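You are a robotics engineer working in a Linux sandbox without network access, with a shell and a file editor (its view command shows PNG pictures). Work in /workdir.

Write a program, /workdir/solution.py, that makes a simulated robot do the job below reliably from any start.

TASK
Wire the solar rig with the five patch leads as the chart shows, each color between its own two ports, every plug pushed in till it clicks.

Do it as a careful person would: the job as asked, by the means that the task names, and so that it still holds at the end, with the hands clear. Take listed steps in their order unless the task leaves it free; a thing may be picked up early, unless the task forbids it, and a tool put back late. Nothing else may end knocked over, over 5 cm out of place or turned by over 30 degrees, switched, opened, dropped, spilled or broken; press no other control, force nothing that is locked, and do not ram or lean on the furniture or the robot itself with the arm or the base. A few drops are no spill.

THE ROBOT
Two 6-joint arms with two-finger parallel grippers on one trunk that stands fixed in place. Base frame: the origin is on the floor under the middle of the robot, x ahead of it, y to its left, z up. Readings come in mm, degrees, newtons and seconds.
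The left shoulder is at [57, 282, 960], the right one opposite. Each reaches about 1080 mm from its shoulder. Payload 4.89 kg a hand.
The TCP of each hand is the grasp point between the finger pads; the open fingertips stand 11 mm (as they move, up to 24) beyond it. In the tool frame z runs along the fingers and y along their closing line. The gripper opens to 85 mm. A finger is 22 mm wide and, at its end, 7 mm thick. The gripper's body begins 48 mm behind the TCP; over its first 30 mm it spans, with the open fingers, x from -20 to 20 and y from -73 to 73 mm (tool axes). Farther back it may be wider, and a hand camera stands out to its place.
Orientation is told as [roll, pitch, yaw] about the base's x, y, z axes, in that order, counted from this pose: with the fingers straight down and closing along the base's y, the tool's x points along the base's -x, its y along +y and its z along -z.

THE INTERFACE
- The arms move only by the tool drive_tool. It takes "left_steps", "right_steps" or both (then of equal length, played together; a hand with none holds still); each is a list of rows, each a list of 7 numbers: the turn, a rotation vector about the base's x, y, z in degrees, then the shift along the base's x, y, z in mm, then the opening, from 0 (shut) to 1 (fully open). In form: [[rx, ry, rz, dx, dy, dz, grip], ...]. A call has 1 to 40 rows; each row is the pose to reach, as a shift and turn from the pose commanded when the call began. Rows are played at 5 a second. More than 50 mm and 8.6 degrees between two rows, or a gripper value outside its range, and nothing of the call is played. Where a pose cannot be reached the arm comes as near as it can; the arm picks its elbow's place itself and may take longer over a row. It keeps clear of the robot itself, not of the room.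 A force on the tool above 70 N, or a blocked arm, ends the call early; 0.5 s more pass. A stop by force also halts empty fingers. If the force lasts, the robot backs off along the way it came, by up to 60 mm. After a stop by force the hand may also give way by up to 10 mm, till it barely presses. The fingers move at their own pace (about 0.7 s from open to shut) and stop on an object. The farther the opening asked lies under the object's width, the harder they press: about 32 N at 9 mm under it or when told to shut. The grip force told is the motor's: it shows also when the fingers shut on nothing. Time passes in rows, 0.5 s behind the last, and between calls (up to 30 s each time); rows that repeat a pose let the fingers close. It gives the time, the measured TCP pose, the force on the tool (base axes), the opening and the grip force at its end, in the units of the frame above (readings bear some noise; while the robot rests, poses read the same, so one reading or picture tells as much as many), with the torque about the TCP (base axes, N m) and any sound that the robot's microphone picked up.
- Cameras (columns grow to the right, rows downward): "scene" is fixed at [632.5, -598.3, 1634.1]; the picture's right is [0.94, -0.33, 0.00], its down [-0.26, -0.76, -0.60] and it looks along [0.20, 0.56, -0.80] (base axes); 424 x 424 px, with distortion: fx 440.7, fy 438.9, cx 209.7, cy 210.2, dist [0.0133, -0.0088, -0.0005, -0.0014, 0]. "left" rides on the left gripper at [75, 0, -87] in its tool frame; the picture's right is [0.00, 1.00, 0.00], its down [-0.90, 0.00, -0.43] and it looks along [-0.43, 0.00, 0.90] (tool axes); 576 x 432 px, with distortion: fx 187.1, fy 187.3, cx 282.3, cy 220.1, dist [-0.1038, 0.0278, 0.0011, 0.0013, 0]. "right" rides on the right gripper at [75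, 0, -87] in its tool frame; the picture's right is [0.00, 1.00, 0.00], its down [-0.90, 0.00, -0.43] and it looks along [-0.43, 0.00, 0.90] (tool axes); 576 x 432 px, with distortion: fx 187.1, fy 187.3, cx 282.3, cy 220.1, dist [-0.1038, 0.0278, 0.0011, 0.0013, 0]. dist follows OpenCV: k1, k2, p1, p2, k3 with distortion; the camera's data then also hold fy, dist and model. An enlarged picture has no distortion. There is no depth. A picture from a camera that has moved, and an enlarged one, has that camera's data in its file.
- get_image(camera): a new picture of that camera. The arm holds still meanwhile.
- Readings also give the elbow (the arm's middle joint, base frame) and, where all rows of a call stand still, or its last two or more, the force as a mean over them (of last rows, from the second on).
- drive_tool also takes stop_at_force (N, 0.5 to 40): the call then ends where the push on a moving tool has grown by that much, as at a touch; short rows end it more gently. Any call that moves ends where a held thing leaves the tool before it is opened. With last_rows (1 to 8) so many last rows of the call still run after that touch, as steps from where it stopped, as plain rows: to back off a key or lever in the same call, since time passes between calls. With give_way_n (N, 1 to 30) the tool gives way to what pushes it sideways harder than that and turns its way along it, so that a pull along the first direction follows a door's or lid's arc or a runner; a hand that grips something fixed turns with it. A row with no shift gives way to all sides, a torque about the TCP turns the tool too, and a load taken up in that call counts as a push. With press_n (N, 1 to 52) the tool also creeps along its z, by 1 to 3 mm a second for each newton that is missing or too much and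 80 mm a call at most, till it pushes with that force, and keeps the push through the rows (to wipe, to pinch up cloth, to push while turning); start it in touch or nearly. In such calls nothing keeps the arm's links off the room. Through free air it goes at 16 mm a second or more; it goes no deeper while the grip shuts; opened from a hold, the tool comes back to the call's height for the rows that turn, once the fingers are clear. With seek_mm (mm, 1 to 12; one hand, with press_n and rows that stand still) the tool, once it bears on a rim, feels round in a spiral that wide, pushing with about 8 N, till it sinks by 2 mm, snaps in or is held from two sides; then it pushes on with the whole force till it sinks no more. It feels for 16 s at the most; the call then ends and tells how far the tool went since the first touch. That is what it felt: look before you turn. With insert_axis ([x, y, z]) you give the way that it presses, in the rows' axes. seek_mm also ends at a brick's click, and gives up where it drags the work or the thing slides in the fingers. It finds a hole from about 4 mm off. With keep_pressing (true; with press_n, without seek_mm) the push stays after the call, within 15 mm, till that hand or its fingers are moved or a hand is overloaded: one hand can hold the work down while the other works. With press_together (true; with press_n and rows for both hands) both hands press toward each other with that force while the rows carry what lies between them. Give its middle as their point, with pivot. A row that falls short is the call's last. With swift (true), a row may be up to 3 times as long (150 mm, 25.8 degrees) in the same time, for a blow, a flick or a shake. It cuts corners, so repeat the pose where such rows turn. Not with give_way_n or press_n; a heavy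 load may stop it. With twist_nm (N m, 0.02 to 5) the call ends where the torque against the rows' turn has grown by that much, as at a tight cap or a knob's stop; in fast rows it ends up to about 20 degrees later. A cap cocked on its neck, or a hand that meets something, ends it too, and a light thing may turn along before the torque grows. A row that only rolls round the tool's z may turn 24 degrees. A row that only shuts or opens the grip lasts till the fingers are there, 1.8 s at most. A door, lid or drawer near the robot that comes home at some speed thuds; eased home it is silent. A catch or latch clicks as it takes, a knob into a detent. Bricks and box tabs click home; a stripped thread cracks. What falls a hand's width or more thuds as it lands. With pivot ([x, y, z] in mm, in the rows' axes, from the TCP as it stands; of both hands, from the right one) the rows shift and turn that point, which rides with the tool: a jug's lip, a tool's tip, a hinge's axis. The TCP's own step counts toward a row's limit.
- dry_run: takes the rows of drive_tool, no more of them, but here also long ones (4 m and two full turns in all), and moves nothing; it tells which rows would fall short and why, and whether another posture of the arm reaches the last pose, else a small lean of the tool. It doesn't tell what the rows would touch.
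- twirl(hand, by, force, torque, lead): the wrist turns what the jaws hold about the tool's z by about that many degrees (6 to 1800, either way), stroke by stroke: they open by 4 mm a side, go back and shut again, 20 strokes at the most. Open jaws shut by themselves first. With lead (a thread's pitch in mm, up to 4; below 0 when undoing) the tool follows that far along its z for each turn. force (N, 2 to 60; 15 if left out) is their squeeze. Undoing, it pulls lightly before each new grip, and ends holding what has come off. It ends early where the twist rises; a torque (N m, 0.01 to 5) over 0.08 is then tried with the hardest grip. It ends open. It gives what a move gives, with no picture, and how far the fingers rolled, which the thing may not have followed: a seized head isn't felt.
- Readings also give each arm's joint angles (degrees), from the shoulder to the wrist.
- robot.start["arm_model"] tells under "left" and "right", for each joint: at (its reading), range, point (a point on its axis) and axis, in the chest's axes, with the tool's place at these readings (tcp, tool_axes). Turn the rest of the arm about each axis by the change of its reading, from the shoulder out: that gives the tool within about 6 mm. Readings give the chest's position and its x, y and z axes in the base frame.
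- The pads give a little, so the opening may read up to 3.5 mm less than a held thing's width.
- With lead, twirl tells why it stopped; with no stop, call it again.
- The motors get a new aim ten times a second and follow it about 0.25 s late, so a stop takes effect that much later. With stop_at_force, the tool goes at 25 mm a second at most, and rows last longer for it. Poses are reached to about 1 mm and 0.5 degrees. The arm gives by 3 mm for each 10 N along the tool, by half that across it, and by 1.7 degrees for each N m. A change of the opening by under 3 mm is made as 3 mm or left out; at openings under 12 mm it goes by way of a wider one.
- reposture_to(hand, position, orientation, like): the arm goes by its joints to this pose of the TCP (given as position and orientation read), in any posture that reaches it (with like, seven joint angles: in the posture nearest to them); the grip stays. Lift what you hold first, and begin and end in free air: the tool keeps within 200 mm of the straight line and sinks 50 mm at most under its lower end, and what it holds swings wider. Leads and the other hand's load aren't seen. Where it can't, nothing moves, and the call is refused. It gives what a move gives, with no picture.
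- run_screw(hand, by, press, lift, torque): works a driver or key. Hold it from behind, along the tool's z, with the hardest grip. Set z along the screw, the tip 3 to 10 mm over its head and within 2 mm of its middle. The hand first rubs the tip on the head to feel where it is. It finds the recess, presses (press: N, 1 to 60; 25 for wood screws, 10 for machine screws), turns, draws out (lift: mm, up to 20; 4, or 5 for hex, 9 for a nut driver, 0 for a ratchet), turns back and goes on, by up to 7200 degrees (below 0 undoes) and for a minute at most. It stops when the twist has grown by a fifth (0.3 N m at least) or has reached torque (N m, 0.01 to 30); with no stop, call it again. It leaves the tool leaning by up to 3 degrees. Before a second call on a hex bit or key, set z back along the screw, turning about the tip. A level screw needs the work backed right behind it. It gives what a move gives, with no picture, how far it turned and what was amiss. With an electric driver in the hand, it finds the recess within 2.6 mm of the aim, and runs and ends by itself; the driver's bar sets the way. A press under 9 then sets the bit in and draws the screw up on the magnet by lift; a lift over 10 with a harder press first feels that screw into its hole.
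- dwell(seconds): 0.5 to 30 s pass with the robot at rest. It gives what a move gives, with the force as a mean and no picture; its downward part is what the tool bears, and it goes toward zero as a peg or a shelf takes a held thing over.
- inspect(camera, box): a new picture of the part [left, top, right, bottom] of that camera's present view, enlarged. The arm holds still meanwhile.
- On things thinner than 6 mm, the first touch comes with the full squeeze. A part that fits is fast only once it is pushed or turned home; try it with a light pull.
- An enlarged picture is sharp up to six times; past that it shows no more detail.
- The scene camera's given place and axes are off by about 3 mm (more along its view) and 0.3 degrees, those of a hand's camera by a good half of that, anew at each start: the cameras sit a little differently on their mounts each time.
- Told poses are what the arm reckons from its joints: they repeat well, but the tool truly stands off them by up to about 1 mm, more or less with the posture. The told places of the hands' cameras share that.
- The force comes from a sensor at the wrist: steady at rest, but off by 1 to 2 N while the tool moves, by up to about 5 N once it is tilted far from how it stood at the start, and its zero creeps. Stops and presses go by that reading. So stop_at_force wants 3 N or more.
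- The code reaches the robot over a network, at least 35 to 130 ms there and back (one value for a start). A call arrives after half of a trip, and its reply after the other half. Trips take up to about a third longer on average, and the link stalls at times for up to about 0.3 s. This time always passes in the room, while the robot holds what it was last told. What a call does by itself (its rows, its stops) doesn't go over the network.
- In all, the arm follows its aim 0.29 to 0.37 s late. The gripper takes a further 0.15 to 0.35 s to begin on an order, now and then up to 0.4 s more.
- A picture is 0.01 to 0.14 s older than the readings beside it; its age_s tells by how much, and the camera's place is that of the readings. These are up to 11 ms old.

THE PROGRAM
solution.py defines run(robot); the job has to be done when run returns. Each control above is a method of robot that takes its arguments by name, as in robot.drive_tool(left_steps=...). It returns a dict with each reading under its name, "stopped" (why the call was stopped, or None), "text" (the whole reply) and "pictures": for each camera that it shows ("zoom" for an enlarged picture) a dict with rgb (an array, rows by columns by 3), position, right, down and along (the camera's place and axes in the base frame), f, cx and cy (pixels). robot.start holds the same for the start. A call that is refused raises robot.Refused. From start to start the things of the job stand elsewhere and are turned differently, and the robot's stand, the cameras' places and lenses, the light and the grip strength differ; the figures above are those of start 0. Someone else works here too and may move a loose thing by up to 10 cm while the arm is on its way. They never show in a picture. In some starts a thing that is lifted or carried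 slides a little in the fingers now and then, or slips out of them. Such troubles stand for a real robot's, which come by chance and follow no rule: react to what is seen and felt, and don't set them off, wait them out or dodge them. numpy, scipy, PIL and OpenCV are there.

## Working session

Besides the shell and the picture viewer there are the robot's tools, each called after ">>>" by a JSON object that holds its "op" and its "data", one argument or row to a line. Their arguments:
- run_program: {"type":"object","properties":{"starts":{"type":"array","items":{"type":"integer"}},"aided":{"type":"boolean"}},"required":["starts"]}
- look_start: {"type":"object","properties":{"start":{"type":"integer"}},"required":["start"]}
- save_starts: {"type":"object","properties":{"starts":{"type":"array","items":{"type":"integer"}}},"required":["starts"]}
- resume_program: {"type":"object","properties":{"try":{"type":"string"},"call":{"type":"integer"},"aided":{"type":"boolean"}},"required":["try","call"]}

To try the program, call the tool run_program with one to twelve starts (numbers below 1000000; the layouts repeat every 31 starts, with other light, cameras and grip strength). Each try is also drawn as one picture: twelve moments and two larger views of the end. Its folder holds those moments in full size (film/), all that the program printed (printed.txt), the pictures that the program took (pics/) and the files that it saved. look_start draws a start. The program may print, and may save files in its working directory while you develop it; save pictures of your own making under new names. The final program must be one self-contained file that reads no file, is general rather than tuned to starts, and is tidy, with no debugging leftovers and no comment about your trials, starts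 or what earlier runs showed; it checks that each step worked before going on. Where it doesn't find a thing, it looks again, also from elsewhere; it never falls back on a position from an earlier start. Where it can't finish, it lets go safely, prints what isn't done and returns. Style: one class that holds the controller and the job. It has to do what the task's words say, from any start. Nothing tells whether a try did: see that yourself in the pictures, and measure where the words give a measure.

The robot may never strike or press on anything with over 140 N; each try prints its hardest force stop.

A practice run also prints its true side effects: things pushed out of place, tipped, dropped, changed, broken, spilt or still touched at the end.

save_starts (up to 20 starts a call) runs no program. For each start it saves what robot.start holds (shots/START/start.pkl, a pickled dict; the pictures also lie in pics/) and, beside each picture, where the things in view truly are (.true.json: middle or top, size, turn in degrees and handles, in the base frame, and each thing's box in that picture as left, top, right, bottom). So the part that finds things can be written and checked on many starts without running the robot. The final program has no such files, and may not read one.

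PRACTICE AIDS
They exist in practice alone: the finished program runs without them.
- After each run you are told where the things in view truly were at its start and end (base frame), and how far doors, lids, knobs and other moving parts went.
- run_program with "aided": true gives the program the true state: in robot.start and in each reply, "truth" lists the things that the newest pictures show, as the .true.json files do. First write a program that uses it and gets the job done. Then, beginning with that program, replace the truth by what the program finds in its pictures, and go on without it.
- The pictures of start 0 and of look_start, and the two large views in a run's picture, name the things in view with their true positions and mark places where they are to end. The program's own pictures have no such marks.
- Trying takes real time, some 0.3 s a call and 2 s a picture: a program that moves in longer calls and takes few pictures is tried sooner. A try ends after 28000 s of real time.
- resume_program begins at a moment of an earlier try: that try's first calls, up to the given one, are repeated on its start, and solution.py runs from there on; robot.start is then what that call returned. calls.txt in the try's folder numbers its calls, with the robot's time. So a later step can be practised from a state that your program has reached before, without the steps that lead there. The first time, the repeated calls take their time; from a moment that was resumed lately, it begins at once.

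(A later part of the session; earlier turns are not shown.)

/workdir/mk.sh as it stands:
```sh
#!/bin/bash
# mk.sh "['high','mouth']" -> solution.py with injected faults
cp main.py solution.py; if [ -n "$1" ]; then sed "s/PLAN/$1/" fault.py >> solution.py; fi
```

```bash
cd /workdir && ./mk.sh && cmp main.py solution.py && wc -l main.py && sed -n 1,330p main.py
```

```text
950 main.py
"""Wires the solar rig: ten plugs, found by sight, each pushed into its port till it clicks.

Lengths are mm, angles degrees, forces N.  Poses are 4 x 4 matrices, in these frames:
  rig   origin midway along the row of ports; x into the devices, y to the left, z up
  plug  origin in the middle of its body; x toward the metal tip, z up
A step that does not work out raises RuntimeError; the job then lets go and looks again.
"""
from collections import namedtuple

import cv2
import numpy as np
from numpy.linalg import inv, norm
from scipy.ndimage import distance_transform_edt, gaussian_filter, map_coordinates
from scipy.optimize import least_squares
from scipy.spatial.transform import Rotation

Picture = namedtuple("Picture", "rgb pose f center dist")
Shape = namedtuple("Shape", "width height tip hole")
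Job = namedtuple("Job", "plug port covered")

JACK = Shape(13, 13, 10, (6.7, 6.7))
LAN = Shape(15, 13, 13, (12.9, 9.2))
USB = Shape(17, 11, 9, (13.2, 5.7))
BODY, BOOT = 14, 24         # from a plug's middle to its body's ends and to its boot's end
CORD = 4                    # a cord's thickness

# The chart: each color's kind of plug and its two ports, the left one first.
CHART = {
    "yellow": (JACK, "SOLAR OUT", "REGULATOR PANEL"),
    "red": (JACK, "BATTERY DC", "REGULATOR BATTERY"),
    "purple": (JACK, "REGULATOR LOAD", "ROUTER POWER"),
    "blue": (LAN, "ROUTER LAN", "CAMERA LAN"),
    "green": (USB, "ROUTER USB", "LOGGER USB"),
}
SHAPE_OF = {color: row[0] for color, row in CHART.items()}
COLOR_OF = {port: color for color, row in CHART.items() for port in row[1:]}

# The rig: where the ports lie along it, and the colored fronts by which it is found.
PORT_Y = {"SOLAR OUT": 350, "BATTERY DC": 245, "REGULATOR PANEL": 150, "REGULATOR BATTERY": 100,
          "REGULATOR LOAD": 50, "ROUTER POWER": -50, "ROUTER LAN": -100, "ROUTER USB": -150,
          "CAMERA LAN": -245, "LOGGER USB": -350}
PORT_HEIGHT = 36
RIG_HALF_LENGTH = 390
FRONTS = {"blue": (209, 281), "green": (26, 174), "orange": (-384, -316)}

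# Each color's hue, the hue's half width and the least saturation, with the bench taken as grey.
HUES = {"yellow": (53, 21, 0.34), "red": (359, 17, 0.2), "purple": (264, 19, 0.2),
        "blue": (223, 19, 0.2), "green": (140, 30, 0.2), "orange": (26, 14, 0.2)}
BENCH_TINT = np.array([1.0, 0.95, 0.83])

SIDES = {"left": 1, "right": -1}
FINGER = 24                 # from the TCP to the tips of nearly shut fingers
LEAN = 12                   # the hand leans back by this, to stay clear of the devices
STANDOFF = 17               # from a plug's tip to its port while both are sighted
ARM_STIFFNESS = 3.6         # N per mm
GENTLE = 12                 # the most that a cord is pulled with
MAX_SETBACKS = 10           # a port is given up after so many failed tries
X, Y, Z = np.eye(3)
P, R = np.s_[:3, 3], np.s_[:3, :3]      # a pose's place and its axes


def dbg(*items):
    with open("log.txt", "a") as file:
        print(*[np.round(v, 1 if np.ndim(v) else 2) if isinstance(v, (float, np.ndarray, np.floating)) else v for v in items], file=file)


# -------------------------------------------------------------------- geometry

def frame(place, axes):
    matrix = np.eye(4)
    matrix[P], matrix[R] = place, axes
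    return matrix


def pose(x=0.0, y=0.0, z=0.0, roll=0.0, pitch=0.0, yaw=0.0):
    return frame([x, y, z], Rotation.from_euler("xyz", [roll, pitch, yaw], True).as_matrix())


def tool_pose(*args, **kwargs):
    """A pose of the tool, its angles counted from fingers straight down."""
    return pose(*args, **kwargs) @ pose(pitch=180)


def shifted(start, by):
    return frame(start[P] + by, start[R])


def nudged(start, x):
    """A pose shifted by x[:3] and turned by the rotation vector x[3:], in its own axes."""
    return start @ frame(x[:3], Rotation.from_rotvec(x[3:], True).as_matrix())


def angles(matrix):
    return Rotation.from_matrix(matrix[R]).as_euler("xyz", True)


def apply(matrix, points):
    return matrix[P] + np.asarray(points, float) @ matrix[R].T


def unit(v):
    return v / norm(v, axis=-1, keepdims=True)


def cone(x0, r0, x1, r1):
    t = np.linspace(0, 2 * np.pi, 40, endpoint=False)
    return np.concatenate([np.stack([np.full(40, x), r * np.cos(t), r * np.sin(t)], -1)
                           for x, r in ((x0, r0), (x1, r1))])


def plug_hulls(shape):
    """Surface points of a plug's convex parts: rounded body, boot and the start of the cord."""
    a, b = np.meshgrid(*[np.linspace(0, np.pi / 2, 7)] * 2)
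    corner = 3 * np.stack([np.cos(a) * np.cos(b), np.cos(a) * np.sin(b), np.sin(a)], -1)
    corner = corner.reshape(-1, 3) + [BODY - 3, shape.width / 2 - 3, shape.height / 2 - 3]
    body = [corner * [i, j, k] for i in (-1, 1) for j in (-1, 1) for k in (-1, 1)]
    return (np.concatenate(body), cone(-BODY, 4.5, -BOOT, 3.0),
            cone(-BOOT, CORD / 2, -BOOT - 12, CORD / 2))


# -------------------------------------------------------------------- vision

def project(pic, points):
    local = apply(inv(pic.pose), points)
    depth = np.maximum(local[..., 2], 1.0)
    x, y = np.clip(local[..., 0] / depth, -3, 3), np.clip(local[..., 1] / depth, -3, 3)
    k1, k2, p1, p2, k3 = pic.dist
    r2 = x * x + y * y
    gain = 1 + r2 * (k1 + r2 * (k2 + r2 * k3))
    bent = [x * gain + 2 * p1 * x * y + p2 * (r2 + 2 * x * x),
            y * gain + p1 * (r2 + 2 * y * y) + 2 * p2 * x * y]
    return np.stack(bent, -1) * pic.f + pic.center


def sample(pic, image, points):
    """The image's values where a grid of points appears in the picture."""
    uv = project(pic, points).astype(np.float32)
    return cv2.remap(image, uv[..., 0], uv[..., 1], cv2.INTER_LINEAR)


def color_share(rgb, color):
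    """How surely each pixel has this color, from 0 to 1."""
    rgb = cv2.GaussianBlur(rgb, (0, 0), 0.65)
    hue = cv2.cvtColor(rgb / 255, cv2.COLOR_RGB2HSV)[..., 0]
    middle, half, least = HUES[color]
    off = abs((hue - middle + 180) % 360 - 180)
    high, low = rgb.max(-1), rgb.min(-1)
    saturation = (high - low) / (high + 12)
    return np.clip((saturation - least) / 0.25, 0, 1) * np.clip((1.3 - off / half) / 0.6, 0, 1)


def match_rig(pic, height):
    """The rig's pose that lays its colored fronts best on the picture, and how well."""
    probes = {}
    for color, (right, left) in FRONTS.items():
        ys = np.linspace(right + 6, left - 6, 5)
        on = [(0, y, z) for y in ys for z in (-27, -12)]
        off = [(-14, y, -PORT_HEIGHT) for y in ys]
        off += [(-2, y, -30) for y in (right - 14, left + 14) for _ in range(2)]
        probes[color] = np.array(on), np.array(off)
    shares = {color: color_share(pic.rgb, color) for color in FRONTS}
    best, score = np.array([850.0, 0, 0]), 0
    for span, step, blur in ((240, 12, 2.4), (21, 3, 1.0)):
        shifts = np.arange(-span, span + 1, step)
        xs, ys = np.meshgrid(best[0] + shifts, best[1] + shifts)
        places = np.stack([xs, ys, 0 * xs + height], -1).reshape(-1, 1, 3)
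        soft = {color: cv2.GaussianBlur(share, (0, 0), blur) for color, share in shares.items()}
        results = []
        for yaw in best[2] + shifts / 6:
            scores = 0
            for color, (on, off) in probes.items():
                for sign, points in ((1, on), (-1, off)):
                    spots = places + apply(pose(yaw=yaw), points)
                    scores = scores + sign * sample(pic, soft[color], spots).mean(1) / len(probes)
            results.append((scores.max(), *places[scores.argmax(), 0, :2], yaw))
        score, *best = max(results)
    return pose(best[0], best[1], height, yaw=best[2]), score


def find_port(pic, expected, shape, search):
    """Finds a port's light rim on the devices' front, near the expected pose; None if unseen."""
    step, (a, b) = 0.1, np.array(shape.hole) / 2

    def grid(margin):
        ny, nz = round((a + 1 + margin) / step), round((b + 1 + margin) / step)
        return np.meshgrid(np.arange(-ny, ny + 1) * step, np.arange(-nz, nz + 1) * step)

    y, z = grid(0)
    out = np.hypot(y, z) - a if shape is JACK else np.maximum(abs(y) - a, abs(z) - b)
    pixel = norm(expected[P] - pic.pose[P]) / pic.f[0]
    rim = gaussian_filter(np.float32((out > 0) & (out < 0.7)), 0.9 * pixel / step)
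    y, z = grid(search)
    front = sample(pic, pic.rgb.min(-1), apply(expected, np.stack([0 * y, y, z], -1)))
    grain = np.float32(np.cos(37 * y + 53 * z))     # keeps a blank front from matching
    match = cv2.matchTemplate(front + grain, rim, cv2.TM_CCOEFF_NORMED, mask=np.float32(out < 0.4))
    match = np.nan_to_num(match, posinf=0, neginf=0)
    row, column = np.unravel_index(match.argmax(), match.shape)
    if match.max() < 0.8:
        return None
    return apply(expected, [0, column * step - search, row * step - search])


def outline(pic, plug, points, gap):
    """Points evenly spaced along a convex part's silhouette, their outward normals, its polygon."""
    uv = project(pic, apply(plug, points)).astype(np.float32)
    order = cv2.convexHull(uv, returnPoints=False)[:, 0]
    order = np.append(order, order[0])
    sides = np.diff(uv[order], axis=0)
    run = np.r_[0, np.cumsum(norm(sides, axis=1))]
    at = np.arange(0, run[-1] - 1e-3, gap)
    side = np.searchsorted(run, at, side="right") - 1
    part = ((at - run[side]) / (run[side + 1] - run[side]))[:, None]
    spots = points[order[side]] * (1 - part) + points[order[side + 1]] * part
    normals = unit(sides[side][:, ::-1] * [1, -1])
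    normals *= np.sign(((uv[order[side]] - uv.mean(0)) * normals).sum(1))[:, None]
    return spots, normals, uv[order]


def color_edges(pic, share, uv, normals, reach, width):
    """How far along each normal the color ends, in pixels, and whether it ends there at all."""
    def along(image, offsets):
        at = uv[:, None] + offsets[..., None] * normals[:, None]
        return map_coordinates(image, [at[..., 1], at[..., 0]], order=1, cval=np.nan)

    k = int(2 * width)
    t = np.arange(-reach - width, reach + width + 0.01, 0.5)
    total = np.pad(np.cumsum(along(share, t[None]), 1), ((0, 0), (1, 0)))
    drop = np.nan_to_num(2 * total[:, k:-k] - total[:, :-2 * k] - total[:, 2 * k:]) / k
    t = t[k:len(t) - k + 1] - 0.25
    best = (drop * (1 - 0.3 * (t / reach) ** 2)).argmax(1)
    across = t[best, None] + np.arange(-3, 3.01, 0.25)
    rgb = np.nan_to_num(np.stack([along(pic.rgb[..., i], across) for i in range(3)], -1))
    inner, outer = rgb[:, :3].mean(1, keepdims=True), rgb[:, -3:].mean(1, keepdims=True)
    mix = ((rgb - outer) * (inner - outer)).sum(-1) / (((inner - outer) ** 2).sum(-1) + 1e-6)
    return t[best] + (np.clip(mix, 0, 1).mean(1) - 0.5) * 6.25, drop[np.arange(len(uv)), best] > 0.5


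def fit_plug(pic, color, guess, spread, held=False):
    """Fits a plug's outline to a picture; gives its pose and the part of the outline that agrees.

    spread is the doubt in the guess along and about its axes.  The flanks of a held plug are
    left out, since the pads mirror its color.
    """
    hulls, share = plug_hulls(SHAPE_OF[color]), color_share(pic.rgb, color)
    scale = pic.f[0] / max(apply(inv(pic.pose), guess[P])[2], 30)
    x, spread = np.zeros(6), np.asarray(spread, float)
    for reach in (3, 3, 1.5, 0.7, 0.4):
        plug = nudged(guess, x)
        parts = [outline(pic, plug, hull, gap * scale) for hull, gap in zip(hulls, (0.6, 0.3, 9))]
        spots, normals = [], []
        for part in parts[:2]:
            keep = np.all([[cv2.pointPolygonTest(other[2], tuple(uv), True) < -0.35 * scale
                            for uv in project(pic, apply(plug, part[0]))]
                           for other in parts if other is not part], 0)
            if held:
                keep &= (part[0][:, 0] < 3.2 - BODY) | (part[0][:, 0] > BODY - 2.4)
            spots.append(part[0][keep])
            normals.append(part[1][keep])
        spots, normals = np.concatenate(spots), np.concatenate(normals)
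        uv = project(pic, apply(plug, spots))
        offsets, found = color_edges(pic, share, uv, normals, max(reach * scale, 2),
                                     max(0.4 * scale, 2))
        edges = uv + offsets[:, None] * normals

        def misses(x):
            gaps = project(pic, apply(nudged(guess, x), spots)) - edges
            return (gaps * normals).sum(1)[found] / scale

        def costs(x):
            miss = misses(x) / (reach / 4)
            return np.r_[np.sign(miss) * np.sqrt(np.log1p(miss ** 2)) * reach / 1.2, x / spread]

        x = least_squares(costs, x, x_scale=spread, max_nfev=25).x
    return nudged(guess, x), (abs(misses(x)) < 0.3).sum() / max(len(spots), 1)


def merge_fits(pics, plugs):
    """One pose from fits in several pictures, each of them trusted least along its line of sight."""
    rays = [unit(plug[P] - pic.pose[P]) for pic, plug in zip(pics, plugs)]
    weights = [np.eye(3) - 0.92 * np.outer(ray, ray) for ray in rays]
    place = inv(sum(weights)) @ sum(weight @ plug[P] for weight, plug in zip(weights, plugs))
    return frame(place, Rotation.from_matrix([plug[R] for plug in plugs]).mean().as_matrix())


def trace_cord(share, start, heading, length):
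    """Follows a cord on a map of its color, bridging gaps; gives a point for every 5 mm."""
    turns = np.radians([-20, -12, -5, 0, 5, 12, 20])
    soft = cv2.GaussianBlur(np.float32(share), (0, 0), 1.2)
    paths, headings, scores = np.array([[start]], float), np.radians([heading]), np.zeros(1)
    for _ in range(length // 5):
        parents = np.repeat(np.arange(len(paths)), len(turns))
        headings = (headings[:, None] + turns).ravel()
        ends = paths[parents, -1] + 5 * np.stack([np.cos(headings), np.sin(headings)], -1)
        scores = (scores[:, None] - 1.5 * turns ** 2).ravel()
        scores += map_coordinates(soft, ends.T[::-1], order=1)
        order = np.argsort(-scores)
        cells = np.round(np.c_[ends / 1.5, headings / 0.15])[order]
        keep = order[np.sort(np.unique(cells, axis=0, return_index=True)[1])[:300]]
        paths = np.concatenate([paths[parents[keep]], ends[keep, None]], 1)
        headings, scores = headings[keep], scores[keep]
    return paths[0]


class SolarRigJob:
    """Drives the two arms, one at a time, and does the wiring."""

    def __init__(self, robot):
        self.robot = robot
        self.now = dict(robot.start)
        self.hand = "right"
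        self.grips = dict.fromkeys(SIDES, 1.0)
        self.tints = dict.fromkeys((*SIDES, "scene"), BENCH_TINT)
        self.mount_errors = dict.fromkeys(self.tints, np.zeros(6))
        self.lenses = {}            # each hand's camera, in its tool's frame
        for hand in SIDES:
            told = self.picture(robot.start["pictures"][hand], hand)
            self.lenses[hand] = told._replace(pose=inv(self.tool(hand)) @ told.pose)
        self.rigs = {}              # the rig's pose as each hand has measured it
        self.seated = set()         # the ports whose plugs have clicked
        self.setbacks = dict.fromkeys(PORT_Y, 0)
        self.holding = None         # the color in the fingers
        self.held = None            # the held plug's pose in the tool's frame ...
        self.held_looks = None      # ... and the same as the camera alone makes it out
        self.clicked = False

    # ---------------------------------------------------------------- arms

    def read(self, name, hand=None):
        return np.array(self.now[f"{hand or self.hand}_{name}"], float)
```

```bash
cd /workdir && sed -n 330,680p main.py
```

```text
    def tool(self, hand=None):
        return tool_pose(*self.read("position", hand), *self.read("orientation", hand))

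    @property
    def rig(self):
        return self.rigs[self.hand]

    def on_rig(self, point):
        return apply(inv(self.rig), point)

    def port(self, name):
        return self.rig @ pose(y=PORT_Y[name])

    def offset(self, goal):
        """The turn and the shift that bring the tool to a pose."""
        here = self.tool()
        return np.r_[Rotation.from_matrix(goal[R] @ here[R].T).as_rotvec(True), goal[P] - here[P]]

    def play(self, steps, opening=None, **options):
        """Plays turns and shifts with the working hand; gives why it was stopped, if it was."""
        grip = self.grips[self.hand] if opening is None else opening / 85
        rows = [[*map(float, step), grip] for step in steps]
        try:
            self.now = self.robot.drive_tool(**{f"{self.hand}_steps": rows}, **options)
        except self.robot.Refused as refusal:
            raise RuntimeError(f"a move was refused: {refusal}") from refusal
        self.grips[self.hand] = grip
        self.clicked |= any(sound in str(self.now.get("heard")) for sound in ("snap", "click"))
        if self.now.get("heard") or (self.now["stopped"] and options.get("stop_at_force") != 4): dbg("   heard/stopped", self.now["clock"], self.now.get("heard"), self.now["stopped"])
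        return self.now["stopped"]

    def reaches(self, *goals):
        """Whether the working hand can go through these poses."""
        rows = [[*self.offset(goal).tolist(), 1.0] for goal in goals]
        try:
            return "fall short" not in self.robot.dry_run(**{f"{self.hand}_steps": rows})["text"]
        except self.robot.Refused:
            return False

    def steps_to(self, goal, step):
        way = self.offset(goal)
        count = max(norm(way[3:]) / step, norm(way[:3]) / min(8, step / 4), 1)
        return np.linspace(0, way, min(int(np.ceil(count)), 40) + 1)[1:]

    def move(self, goal, opening=None, step=45, limit=None):
        """Goes straight to a pose; with a limit, slowly and against no more than that force."""
        options = {"stop_at_force": limit} if limit else {}
        stopped = self.play(self.steps_to(goal, step), opening, **options)
        if stopped or norm(self.tool()[P] - goal[P]) > 12:
            raise RuntimeError(f"the {self.hand} hand fell short: {stopped or 'out of reach'}")

    def feel(self, goal):
        """Goes toward a pose till the hand touches something."""
        self.play(self.steps_to(goal, 5), stop_at_force=4)

    def settle(self, goal):
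        """Goes to a nearby pose and corrects what is left."""
        for _ in range(4):
            self.move(goal, step=12)
            if norm(self.tool()[P] - goal[P]) < 0.6:
                return

    def set_opening(self, opening):
        self.play(np.zeros((2, 6)), opening)

    def rise(self):
        """Lifts the hand off the work; it slants so that a cord caught on it goes slack."""
        x, _, z = self.on_rig(self.tool()[P])
        if z < 70:
            self.move(self.tool() @ pose(z=-20), step=20, limit=GENTLE)
            way = self.rig[R] @ [np.clip(-60 - x, -15, 80), 0, 90 - z]
            self.move(shifted(self.tool(), way), step=20, limit=GENTLE)

    def travel(self, goal, opening=None):
        """Goes to a pose above the work."""
        if self.hand in self.rigs:
            self.rise()
        self.move(goal, opening)

    def park(self):
        self.travel(tool_pose(470, 560 * SIDES[self.hand], 1100))

    def use(self, hand):
        if hand != self.hand:
            self.park()
            self.hand = hand

    # ---------------------------------------------------------------- cameras

    def picture(self, data, camera):
        axes = np.column_stack([data["right"], data["down"], data["along"]])
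        told = frame(data["position"], Rotation.from_matrix(axes).as_matrix())
        return Picture(np.float32(data["rgb"] / self.tints[camera]),
                       nudged(told, self.mount_errors[camera]),
                       np.array([data["f"], data.get("fy", data["f"])]),
                       np.array([data["cx"], data["cy"]]), data.get("dist", np.zeros(5)))

    def snapshot(self, camera):
        return self.picture(self.robot.get_image(camera=camera)["pictures"][camera], camera)

    def zoom(self, point, times):
        """An enlarged picture of a point from the working hand's camera."""
        lens = self.lenses[self.hand]
        size = np.array(lens.rgb.shape[1::-1])
        half = size / times / 2
        middle = np.clip(project(lens, apply(inv(self.tool()), point)), half, size - half)
        box = [int(v) for v in (*(middle - half), *(middle + half))]
        reply = self.robot.inspect(camera=self.hand, box=box)
        return self.picture(reply["pictures"]["zoom"], self.hand)

    def view_of_ports(self, y, pitch, yaw=0.0):
        """A tool pose, turned so to the rig, that has this part of it straight before its camera."""
        ahead = apply(self.lenses[self.hand].pose, Z * 235)
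        return self.rig @ tool_pose(y=y, pitch=pitch, yaw=yaw) @ pose(*-ahead)

    def hover(self, aim, distance, opening):
        """Brings the camera onto a tool pose's z axis, this far back; leans to stay in reach."""
        for lean in (0, 8, 16, 24):
            view = aim @ pose(pitch=-lean) @ pose(*(-self.lenses[self.hand].pose[P] - Z * distance))
            if self.reaches(view):
                return self.travel(view, opening)
        raise RuntimeError(f"the {self.hand} hand cannot get a look there")

    # ---------------------------------------------------------------- finding the rig

    def rough_rigs(self):
        """Rough poses of the rig, as seen from one place after another."""
        for x, y, z in ((600, 0, 1010), (520, 100, 1100), (660, -60, 960)):
            self.travel(tool_pose(x, y * SIDES[self.hand], z, pitch=-28), 85)
            for camera in (self.hand, "scene"):
                rig, score = match_rig(self.snapshot(camera), 776)
                dbg("rig", camera, rig[P], angles(rig)[2], score)
                if score > 0.55:
                    yield rig

    def calibrate(self, rough):
        """Sights ports from several sides; solves for the rig's pose and the camera's mounting."""
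        side = SIDES[self.hand]
        self.rigs[self.hand], self.mount_errors[self.hand] = rough, np.zeros(6)
        sightings, x = [], np.zeros(10)
        spread = np.array([30, 30, 10, 4, 1.3, 1.3, 1.3, 0.2, 0.2, 0.2])

        def rig_at(x):
            return rough @ pose(*x[:3], yaw=x[3])

        def costs(x):
            misses = [(project(pic._replace(pose=nudged(pic.pose, x[4:])), apply(rig_at(x), Y * y))
                       - uv) * 230 / pic.f for pic, y, uv in sightings]
            miss = np.concatenate(misses) / 0.4
            return np.r_[np.sign(miss) * np.sqrt(2 * np.log1p(miss ** 2 / 2)), x / spread]

        for y, pitch, yaw in ((0, -42, 0), (100, -40, 32), (100, -8, 0), (150, -40, -32),
                              (290, -40, -30), (290, -42, 15), (290, -8, 0)):
            view = self.view_of_ports(y * side, pitch, yaw * side)
            if not self.reaches(view):
                continue
            self.travel(view, 85)
            pic = self.zoom(apply(self.rig, Y * y * side), 3)
            for name, port_y in PORT_Y.items():
                if abs(port_y - y * side) <= 100:
                    search = 5 if len(sightings) > 5 else 15
                    spot = find_port(pic, self.port(name), SHAPE_OF[COLOR_OF[name]], search)
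                    if spot is not None:
                        sightings.append((pic, port_y, project(pic, spot)))
            if not sightings:
                return False
            x = least_squares(costs, x, x_scale=spread).x
            self.rigs[self.hand] = rig_at(x)
        dbg("calib", self.hand, len(sightings), x, self.rig[P], angles(self.rig)[2], np.percentile(abs(costs(x)[:-len(x)]), [50, 90, 100]))
        if len(sightings) < 8 or np.median(abs(costs(x)[:-len(x)])) > 1.2:
            return False
        self.mount_errors[self.hand] = x[4:]
        return True

    def balance_colors(self):
        """Takes the bench in front of the rig as this camera's grey."""
        self.travel(self.rig @ tool_pose(-150, 40 * SIDES[self.hand], 200))
        pic = self.snapshot(self.hand)
        x, y = np.meshgrid(np.arange(-200, -30, 5), np.arange(-300, 300, 5))
        bench = sample(pic, pic.rgb, apply(self.rig, np.stack([x, y, 0 * x - PORT_HEIGHT], -1)))
        tint = np.median(bench.reshape(-1, 3), 0) * self.tints[self.hand]
        self.tints[self.hand] = np.clip(tint / tint[0], BENCH_TINT - 0.12, BENCH_TINT + 0.12)
        dbg("state", self.hand, repr((self.rig.tolist(), self.mount_errors[self.hand].tolist(), self.tints[self.hand].tolist())))

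    def survey(self):
        """Finds the rig and measures it with each hand."""
        self.use("left")
        self.park()
        for hand in SIDES:
            self.use(hand)
            if not any(self.calibrate(rough) for rough in self.rough_rigs()):
                raise RuntimeError("the rig was not found")
            self.balance_colors()

    # ---------------------------------------------------------------- finding plugs

    def color_map(self, pics, color, low, high):
        """A color's share on the level of lying plugs, a pixel a mm, over a range of rig x and y.

        The devices and the plugs that are already in are left out.
        """
        x, y = np.meshgrid(np.arange(low[0], high[0]), np.arange(low[1], high[1]))
        points = apply(self.rig, np.stack([x, y, 0 * x + 6 - PORT_HEIGHT], -1))
        layers = []
        for pic in pics:
            share = color_share(pic.rgb, color)
            for name in self.seated & set(CHART[color][1:]):
                uv = project(pic, apply(self.port(name), cone(0, 12, -BODY - BOOT, 9)))
                cv2.fillConvexPoly(share, cv2.convexHull(np.int32(uv)), 0)
            layers.append(sample(pic, share, points))
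        return np.float32(np.max(layers, 0) * ((x < -4) | (abs(y) > RIG_HALF_LENGTH)))

    def spot_plugs(self, pic, share, shape, low):
        """Poses of what looks like a lying plug on a color map, the likeliest first."""
        share = np.pad(share, 60)
        disk = np.float32(cv2.getStructuringElement(cv2.MORPH_ELLIPSE, (13, 13)))
        wide = np.float32(cv2.getStructuringElement(cv2.MORPH_ELLIPSE, (41, 41)))
        thick = cv2.filter2D(share, -1, disk / disk.sum())
        thick[cv2.filter2D(share, -1, wide / wide.sum()) > 0.6] = 0
        hulls, found = plug_hulls(shape), []
        for _ in range(12):
            row, column = np.unravel_index(thick.argmax(), thick.shape)
            if thick[row, column] < 0.55:
                break
            middle = np.array([column - 60 + low[0], row - 60 + low[1]])
            sight = np.r_[middle, 6 - PORT_HEIGHT] - self.on_rig(pic.pose[P])
            patch, results = share[row - 60:row + 61, column - 60:column + 61], []
            for yaw in range(-180, 180, 6):
                inside = np.zeros((85, 85), np.uint8)
                for hull in hulls:
                    points = apply(pose(yaw=yaw), hull)
                    flat = points[:, :2] - points[:, 2:] * sight[:2] / sight[2]
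                    cv2.fillConvexPoly(inside, cv2.convexHull(np.int32((flat + 42) * 16)), 1, shift=4)
                around = cv2.dilate(inside, np.ones((7, 7))) - inside
                weights = np.float32(inside / inside.sum() - around / around.sum())
                _, score, _, at = cv2.minMaxLoc(cv2.matchTemplate(patch, weights, cv2.TM_CCORR))
                results.append((score, *(middle + at - 18), yaw))
            found.append(max(results))
            cv2.circle(thick, (int(column), int(row)), 16, 0, -1)
        plugs = []
        for score, x, y, yaw in sorted(found, reverse=True):
            plug = self.rig @ pose(x, y, shape.height / 2 - PORT_HEIGHT, yaw=yaw)
            if score > 0.58 and all(norm(plug[P] - other[P]) > 14 for other in plugs):
                plugs.append(plug)
                dbg("   spot", shape.width, score, plug[P][:2], yaw)
        return plugs

    def follow_cord(self, maps, color, plug, low, length):
        """Points along a plug's cord in rig x and y, with the shares of its own and other colors."""
        local = inv(self.rig) @ plug
        start = apply(local, -BOOT * X)[:2] - low
        path = np.r_[np.linspace(local[:2, 3] - low, start, 6)[:-1],
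                     trace_cord(maps[color], start, angles(local)[2] + 180, length)]
        fine = np.linspace(path[:-1], path[1:], 5, axis=1)[..., ::-1].T
        shares = {name: map_coordinates(maps[name], fine, order=1) for name in maps}
        own = shares.pop(color).mean(0)
        return path[:-1] + low, own, np.max(list(shares.values()), (0, 1))

    def overview(self, x, y):
        """Looks over the bench from above a spot; gives each color's jobs."""
        self.travel(self.rig @ tool_pose(x, y * SIDES[self.hand], 260), 85)
        pics = [self.zoom(apply(self.rig, [-150, 260 * side, -PORT_HEIGHT]), 2) for side in (1, -1)]
        low, high = np.array([-340, -600]), np.array([50, 600])
        maps = {color: self.color_map(pics, color, low, high) for color in CHART}
        jobs = {}
        for color in CHART:
            ports = [name for name in CHART[color][1:] if name not in self.seated]
            plugs = self.spot_plugs(pics[0], maps[color], SHAPE_OF[color], low) if ports else []
            plugs = sorted(plugs[:len(ports)], key=lambda plug: -self.on_rig(plug[P])[1])
            if len(plugs) == 1:
                ports.sort(key=lambda name: norm(self.port(name)[P] - plugs[0][P]))
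            jobs[color] = []
            for plug, port in zip(plugs, ports):
                others = self.follow_cord(maps, color, plug, low, 120)[2]
                covered = np.max(others * np.linspace(2.5, 0, len(others)))
                jobs[color].append(Job(plug, port, covered))
        return jobs

    def find_jobs(self):
        """A job for every loose plug; looks from other spots as long as some are not seen."""
        best = dict.fromkeys(CHART, [])
        for x, y in ((-125, 40), (-190, 220), (-190, -60), (-70, 130)):
            for color, jobs in self.overview(x, y).items():
                best[color] = max(best[color], jobs, key=len)
            if sum(map(len, best.values())) + len(self.seated) == len(PORT_Y):
                break
        return [job for jobs in best.values() for job in jobs
                if self.setbacks[job.port] < MAX_SETBACKS]

    def choose(self, jobs):
        """A plug that no other cord lies over, and whose own will not lie over other loose ones."""
        def cost(job):
            others = [apply(inv(self.port(job.port)), other.plug[P])
                      for other in jobs if other is not job]
            crowding = sum(np.exp(-(y / 30) ** 2) * (2 if x > -70 else 1) for x, y, _ in others)
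            return crowding + job.covered + 3 * (self.setbacks[job.port] // 4) - PORT_Y[job.port] / 2000
        dbg("covered", [(job.port, round(float(job.covered), 1)) for job in jobs if job.covered > 0.2])
        return min(jobs, key=cost)

    # ---------------------------------------------------------------- taking a plug

    @staticmethod
    def grasp_on(plug, shape):
        """The tool's pose with the fingertips on both flanks of a plug, just above its underside."""
        _, pitch, yaw = angles(plug)
        low = 1 - shape.height / 2 + 11 * np.sin(np.radians(LEAN))
        upright = pose(*plug[P], 0, np.clip(pitch, -8, 8), yaw)
        return upright @ tool_pose(-1, 0, low, pitch=-LEAN) @ pose(z=-FINGER)

    def look_closely(self, plug, color):
        """Measures a lying plug, looking along the way that the fingers will take."""
        shape = SHAPE_OF[color]
        for _ in range(3):
            self.hover(self.grasp_on(plug, shape), 215, shape.width + 9)
            pic = self.zoom(plug[P], 4)
            low = np.round(self.on_rig(plug[P])[:2]) - 70
            spotted = self.spot_plugs(pic, self.color_map([pic], color, low, low + 140), shape, low)
            if not spotted:
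                break
            guess = min(spotted, key=lambda other: norm(other[P] - plug[P]))
            moved = inv(plug) @ guess
            plug, agreement = fit_plug(pic, color, guess, [3, 3, 1.5, 4, 3, 8])
            dbg("close", plug[P], angles(plug), agreement)
            if agreement < 0.5 or self.on_rig(plug[P])[2] > -10:
                break
            if norm(moved[P]) < 20 and abs(angles(moved)[2]) < 25:
                return plug, pic
        raise RuntimeError(f"the {color} plug is not where it was seen")

    def reach_down(self, grasp, beyond=7):
        """Lowers the open fingers onto a grasp, feeling on for the bench; False if they are blocked."""
        near_devices = self.on_rig(grasp[P])[0] > -55
        self.move(grasp @ pose(z=-115), limit=8 if near_devices else None)
        self.move(grasp @ pose(z=-50), limit=8 if near_devices else None)
        self.feel(grasp @ pose(z=beyond))
        dbg("touch", apply(inv(self.tool()), grasp[P]))
        if (inv(grasp) @ self.tool())[2, 3] < -5:
            return False
        self.move(self.tool() @ pose(z=-1.5))
        return True

    def slide_onto(self, plug, grasp):
        """Slides the open fingers onto a plug from its tip, shoving aside what lies beside it."""
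        ahead = unit(plug[:3, 0] * [1, 1, 0]) * 44
        if self.on_rig(plug[P] + ahead)[0] > -18:
            return False
        dbg("SLIDE")
        self.move(grasp @ pose(z=-60), step=20, limit=GENTLE)
        if not self.reach_down(shifted(grasp, ahead)):
            return False
```

```bash
cd /workdir && sed -n 680,1000p main.py; cat short.sh; cat stats.py; cat mk.sh
```

```text
            return False
        goal = shifted(self.tool(), -ahead)
        self.feel(goal)
        return norm(self.offset(goal)) < 3

    def grip(self, plug, color):
        """Shuts the fingers on a plug, which they center and square, and notes how it is held."""
        self.holding = color
        self.set_opening(0)
        dbg("width", self.read("width"), self.read("gripper_force"))
        local = inv(self.tool()) @ plug
        axis = unit(local[:3, 0] * [1, 0, 1])
        self.held = frame(local[P] * [1, 0, 1], np.column_stack([axis, Y, np.cross(axis, Y)]))
        self.held_looks = self.held.copy()
        self.sight_held()

    def check_grip(self):
        if abs(self.read("width") - SHAPE_OF[self.holding].width) > 1.5:
            raise RuntimeError(f"the {self.holding} plug is not held by its flanks")

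    def sight_held(self):
        """Sees the held plug and takes its place anew if it has slid; gives the picture."""
        self.check_grip()
        before = self.tool() @ self.held_looks
        pic = self.zoom(apply(before, X * 6), 5)
        plug, agreement = fit_plug(pic, self.holding, before, [3, 1, 3, 0.5, 6, 1], held=True)
        dbg("held", (inv(before) @ plug)[P], angles(inv(before) @ plug)[1], agreement)
        if agreement < 0.4:
            raise RuntimeError(f"the {self.holding} plug is not held straight")
        slip, ray = inv(before) @ plug, unit(-apply(inv(before), pic.pose[P]))
        along, across = slip[P] @ ray, slip[P] @ np.cross(ray, Y)
        if abs(along) > 2.4 or abs(across) > 0.7 or abs(angles(slip)[1]) > 2.5:
            dbg("SLIP", slip[P], angles(slip)[1], along, across)
            self.held = self.held @ slip
        self.held_looks = inv(self.tool()) @ plug
        self.held[1, 3] = self.held_looks[1, 3]
        fingertips = apply(inv(self.held), Z * FINGER)
        dbg("tips", fingertips)
        if not -9 < fingertips[0] < 2 or fingertips[2] > 2.5:
            raise RuntimeError(f"the {self.holding} plug has slid too far in the fingers")
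        return pic

    def take(self, plug, color):
        """Picks out a lying plug and grips it."""
        plug, above = self.look_closely(plug, color)
        grasp = self.grasp_on(plug, SHAPE_OF[color])
        if not self.reach_down(grasp) and not self.slide_onto(plug, grasp):
            raise RuntimeError(f"there is no room for the fingers at the {color} plug")
        near = self.zoom(apply(plug, -X * 5), 5)
        again, agreement = fit_plug(near, color, plug, [3, 3, 3, 4, 3, 5])
        dbg("low", (inv(plug) @ again)[P], angles(again), agreement)
        if agreement < 0.4:
            raise RuntimeError(f"the {color} plug is not between the fingers")
        self.grip(merge_fits([above, near], [plug, again]), color)

    def draw_out(self, plug, color):
        """Frees a plug that cannot be gripped where it lies, by drawing its cord along."""
        middle = self.on_rig(apply(plug, -X * 90))
        self.hover(self.rig @ tool_pose(min(middle[0], -70), middle[1], -PORT_HEIGHT), 290, 22)
        pic = self.zoom(apply(self.rig, middle), 2)
        low = np.round(middle[:2]) - 160
        maps = {name: self.color_map([pic], name, low, low + 320) for name in CHART}
        path, own, _ = self.follow_cord(maps, color, plug, low, 170)
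        others = np.max([maps[name] for name in CHART if name != color], 0)
        room = map_coordinates(distance_transform_edt(others < 0.4), (path - low).T[::-1], order=1)
        spots = [i for i in range(9, len(path) - 3) if own[i - 2:i + 2].min() > 0.6 and path[i, 0] < -60]
        if not spots:
            raise RuntimeError(f"no free stretch of the {color} cord is in sight")
        i = max(spots, key=lambda i: min(room[i - 2:i + 3].min(), 22) - 0.3 * i)
        onward = unit(path[i + 2] - path[i - 2])
        yaw = (np.degrees(np.arctan2(onward[1], onward[0])) + 90) % 180 - 90
        grasp = self.rig @ tool_pose(*path[i], FINGER - PORT_HEIGHT, yaw=yaw)
        dbg("draw", i, path[i], onward, room[i])
        if not self.reach_down(grasp):
            raise RuntimeError(f"there is no room for the fingers at the {color} cord")
        self.holding = color
        self.set_opening(0)
        dbg("cord", self.read("width"))
        if not 1 < self.read("width") < CORD + 3:
            raise RuntimeError(f"the {color} cord is not in the fingers")
        self.move(self.tool() @ pose(z=-6))
        self.feel(shifted(self.tool(), self.rig[R] @ np.r_[65 * unit(onward - [0.4, 0]), 0]))
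        self.let_go()

    # ---------------------------------------------------------------- plugging in

    def plug_in_hand(self, origin):
        """Where the held plug's middle is in a frame."""
        return (inv(origin) @ self.tool() @ self.held)[P]

    def carry(self, name):
        """Brings the held plug before a port: away from the devices, then over the other plugs."""
        goal = self.port(name) @ pose(-BODY - SHAPE_OF[self.holding].tip - STANDOFF)
        too_near = self.plug_in_hand(self.rig)[0] + 48
        if too_near > 0:
            self.move(shifted(self.tool(), Z * 5 - self.rig[:3, 0] * too_near), step=20, limit=GENTLE)
        start, end = self.tool(), goal @ inv(self.held)
        above = shifted(end, Z * 24)
        for way in (shifted(start, Z * (above[2, 3] - start[2, 3])), above, end):
            self.move(way, step=20, limit=GENTLE)
            self.check_grip()

    def sight_port(self, name):
        """Sees the port and the held plug in one picture; gives the port's pose."""
        port = self.port(name)
        spot = find_port(self.sight_held(), port, SHAPE_OF[self.holding], 4)
        dbg("sight", None if spot is None else apply(inv(port), spot))
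        return port if spot is None else frame(spot, port[R])

    def press(self, port, force, rock=0.0, rows=12):
        """Pushes toward a port; rocking up and down about its mouth frees a plug that is canted."""
        turns = rock * np.sin(np.linspace(0, 2 * np.pi, rows + 1)[1:])
        steps = [[*(port[:3, 1] * turn), 0, 0, 0] for turn in turns]
        options = {"pivot": (port[P] - self.tool()[P]).tolist()} if rock else {}
        self.play(steps, press_n=force, insert_axis=port[:3, 0].tolist(), **options)

    def ease(self, port):
        """Takes the push off."""
        push = -self.read("wrist_force") @ port[:3, 0]
        self.play([[0, 0, 0, *(-port[:3, 0] * max(push - 3, 0) / ARM_STIFFNESS)]])

    def push_home(self, port):
        """Pushes the held plug in, harder as needed, till it clicks; else draws it back."""
        tip = SHAPE_OF[self.holding].tip
        self.check_grip()
        self.clicked = False
        for force, rock in ((21, 0), (25, 3), (31, 3), (38, 4), (45, 4)):
            self.press(port, force, rock, 20 if rock else 14)
            depth = self.plug_in_hand(port)[0] + BODY + tip
            dbg("press", force, self.clicked, depth, (inv(port) @ self.tool() @ self.held)[1:3, 3], self.read("wrist_force") @ port[R], self.read("width"))
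            if self.clicked or not 2.5 < depth < tip + 3:
                break
        if not self.clicked:
            self.ease(port)
        if self.clicked:
            self.press(port, min(force, 28), rows=5)
            dbg("bottom", (inv(port) @ self.tool() @ self.held)[0, 3] + BODY)
            self.ease(port)
            return True
        self.move(shifted(self.tool(), -port[:3, 0] * (depth + STANDOFF)), step=10)
        return False

    def insert(self, name):
        """Lines the held plug up with its port and pushes it home."""
        mouth = -BODY - SHAPE_OF[self.holding].tip
        for rise in (0, 1.2, -1.2):
            port = self.sight_port(name)
            self.settle(port @ pose(mouth - 3, 0, rise) @ inv(self.held))
            if self.push_home(port):
                return
        raise RuntimeError(f"the plug did not go into {name}")

    def let_go(self):
        self.set_opening(SHAPE_OF[self.holding].width + 10)
        self.holding = None
        self.rise()

    def recover(self):
        """Lays down what the hand holds and lifts the hand clear."""
        x, _, z = self.on_rig(self.tool()[P])
        if self.holding and self.read("width") > 2 and z > 0:
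            self.feel(shifted(self.tool(), self.rig[:3, 0] * min(-90 - x, 0)))
            self.feel(shifted(self.tool(), -Z * (z + 14)))
        if self.holding:
            self.let_go()
        self.rise()

    # ---------------------------------------------------------------- checking

    def gap_at(self, name):
        """How far a port's plug sticks out; None if there is none of the right color in it."""
        self.use("left" if PORT_Y[name] > 0 else "right")
        self.travel(self.view_of_ports(PORT_Y[name], -8), 85)
        color, home = COLOR_OF[name], self.port(name) @ pose(-BODY)
        pic = self.zoom(apply(home, -X * 6), 5)
        fits = [fit_plug(pic, color, home @ pose(-out), [3, 1, 0.1, 1, 1, 1]) for out in (0, 5)]
        plug, agreement = max(fits, key=lambda fit: fit[1])
        dbg("check", name, (inv(home) @ plug)[P], angles(inv(home) @ plug), agreement)
        x, y, _ = apply(inv(home), plug[P])
        return -x if agreement > 0.45 and abs(y) < 4 else None

    def reseat(self, name, gap):
        """Grips a plug that sticks out of its port and pushes it home."""
        color, plug = COLOR_OF[name], self.port(name) @ pose(-BODY - gap)
        self.set_opening(SHAPE_OF[color].width + 10)
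        if not self.reach_down(self.grasp_on(plug @ pose(-1), SHAPE_OF[color]), beyond=1.5):
            raise RuntimeError(f"there is no room for the fingers at {name}")
        self.grip(plug, color)
        if not self.push_home(self.port(name)):
            self.insert(name)
        self.seated.add(name)
        self.let_go()

    def check_port(self, name):
        """Looks whether a port's plug is in, and pushes it home if it sticks out."""
        gap = self.gap_at(name)
        if gap is None or gap > 1.2:
            dbg("NOT IN", name, gap)
            self.seated.discard(name)
        if gap is not None and name not in self.seated:
            self.reseat(name, gap)

    # ---------------------------------------------------------------- the job

    def pick_hand(self, plug, name):
        """Works on with a hand that reaches plug and port, or else with one that reaches the plug."""
        shape = SHAPE_OF[COLOR_OF[name]]
        middle = (plug[1, 3] + self.port(name)[1, 3]) / 2 + 30 * SIDES[self.hand]
        hands = sorted(SIDES, key=lambda hand: -SIDES[hand] * middle)
        way = [shifted(self.grasp_on(end, shape), Z * z)
               for end in (plug, self.port(name)) for z in (60, 0, 60)]
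        for goals in (way, way[:3]):
            for hand in hands:
                self.use(hand)
                if self.reaches(*goals):
                    return
        raise RuntimeError(f"no hand reaches the {COLOR_OF[name]} plug")

    def wire(self, job):
        self.pick_hand(job.plug, job.port)
        dbg("==", job.port, self.hand, self.now["clock"])
        self.take(job.plug, COLOR_OF[job.port])
        self.carry(job.port)
        self.insert(job.port)
        self.seated.add(job.port)
        self.let_go()

    def attempt(self, step, *args):
        """Runs a step; if it fails, leaves the hand empty and clear.  Tells whether it worked."""
        try:
            step(*args)
            return True
        except (RuntimeError, ValueError, cv2.error, self.robot.Refused) as trouble:
            print(f"Setback: {trouble}")
            dbg("HITCH", self.now["clock"], trouble)
            if step != self.recover and self.hand in self.rigs:
                self.attempt(self.recover)
            return False

    def wire_loose_plugs(self):
        while len(self.seated) < len(PORT_Y):
            jobs = self.find_jobs()
            if not jobs:
                return
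            job = self.choose(jobs)
            if self.setbacks[job.port] % 3 == 2:
                self.attempt(self.draw_out, job.plug, COLOR_OF[job.port])
            elif self.attempt(self.wire, job):
                continue
            else:
                self.attempt(self.check_port, job.port)
            self.setbacks[job.port] += 1

    def wire_rig(self):
        for _ in range(4):
            self.attempt(self.wire_loose_plugs)
            for name in sorted(PORT_Y, key=lambda name: -PORT_Y[name] * SIDES[self.hand]):
                self.attempt(self.check_port, name)
            if len(self.seated) == len(PORT_Y):
                return

    def run(self):
        if self.attempt(self.survey):
            self.wire_rig()
        self.attempt(self.park)
        missing = [name for name in PORT_Y if name not in self.seated]
        print("Not done: no plug clicked into " + ", ".join(missing) if missing else "All ten plugs are in.")


def run(robot):
    SolarRigJob(robot).run()
#!/bin/bash
for d in "$@"; do echo "#### $d"; grep -v "spot\|^rig\|^state\|^calib\|^covered\|^held\|^low\|^width\|^touch\|^close\|^sight\|^tips\|FAULT None\|^bottom" $d/log.txt | awk '!/^check/ || $NF<0.7 || /^check [A-Z ]*\[ ?-([1-9]|0\.[3-9])/' | sed -E 's/^(press [0-9]+ [A-Za-z]+ [-0-9.]+).*/\1/' | cut -c1-110 | grep -v "snap None" | tr '\n' '|' | sed 's/|==/\n==/g' | grep -v '^== [A-Za-z .0-9]*|press 21 True [0-9.]*$'; done
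import sys,glob,re,numpy as np
def nums(s): return [float(x) for x in re.findall(r'-?\d+\.?\d*(?:e-?\d+)?', s)]
A={k:[] for k in ('close','low','held','check','bottom','touch')}
for d in sorted(glob.glob(sys.argv[1])):
    L=open(d+'/log.txt').read().splitlines()
    cur=None; forces=[]; notes=[]
    for l in L:
        k=l.split()[0]
        if k=='==': cur=l[3:]
        if k in A: A[k].append(nums(l))
        if k=='press' and 'True' in l: forces.append(int(nums(l)[0]))
        if k=='press' and 'False' in l and nums(l)[1]<2.5: notes.append(f'{cur}: MISS {l}')
        if k=='sight' and 'None' in l: notes.append(f'{cur}: port unseen')
        if k in('HITCH','SLIP','NOT','draw','cord') or ('heard' in l and 'snap None' not in l): notes.append(f'{cur}: {l.strip()[:150]}')
    print(d[5:], 'grip', [nums(l)[1] for l in L if l.startswith('width')][:1], forces)
    for n in notes: print('    ',n)
np.set_printoptions(suppress=True,linewidth=150)
if len(sys.argv)>2:
  for k,v in A.items():
    if v: print(k,len(v)); print(np.round(np.percentile(np.array(v)[:,(3 if k=='close' else 0):],[0,5,50,95,100],axis=0),2).T.tolist())
#!/bin/bash
# mk.sh "['high','mouth']" -> solution.py with injected faults
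cp main.py solution.py; if [ -n "$1" ]; then sed "s/PLAN/$1/" fault.py >> solution.py; fi
```

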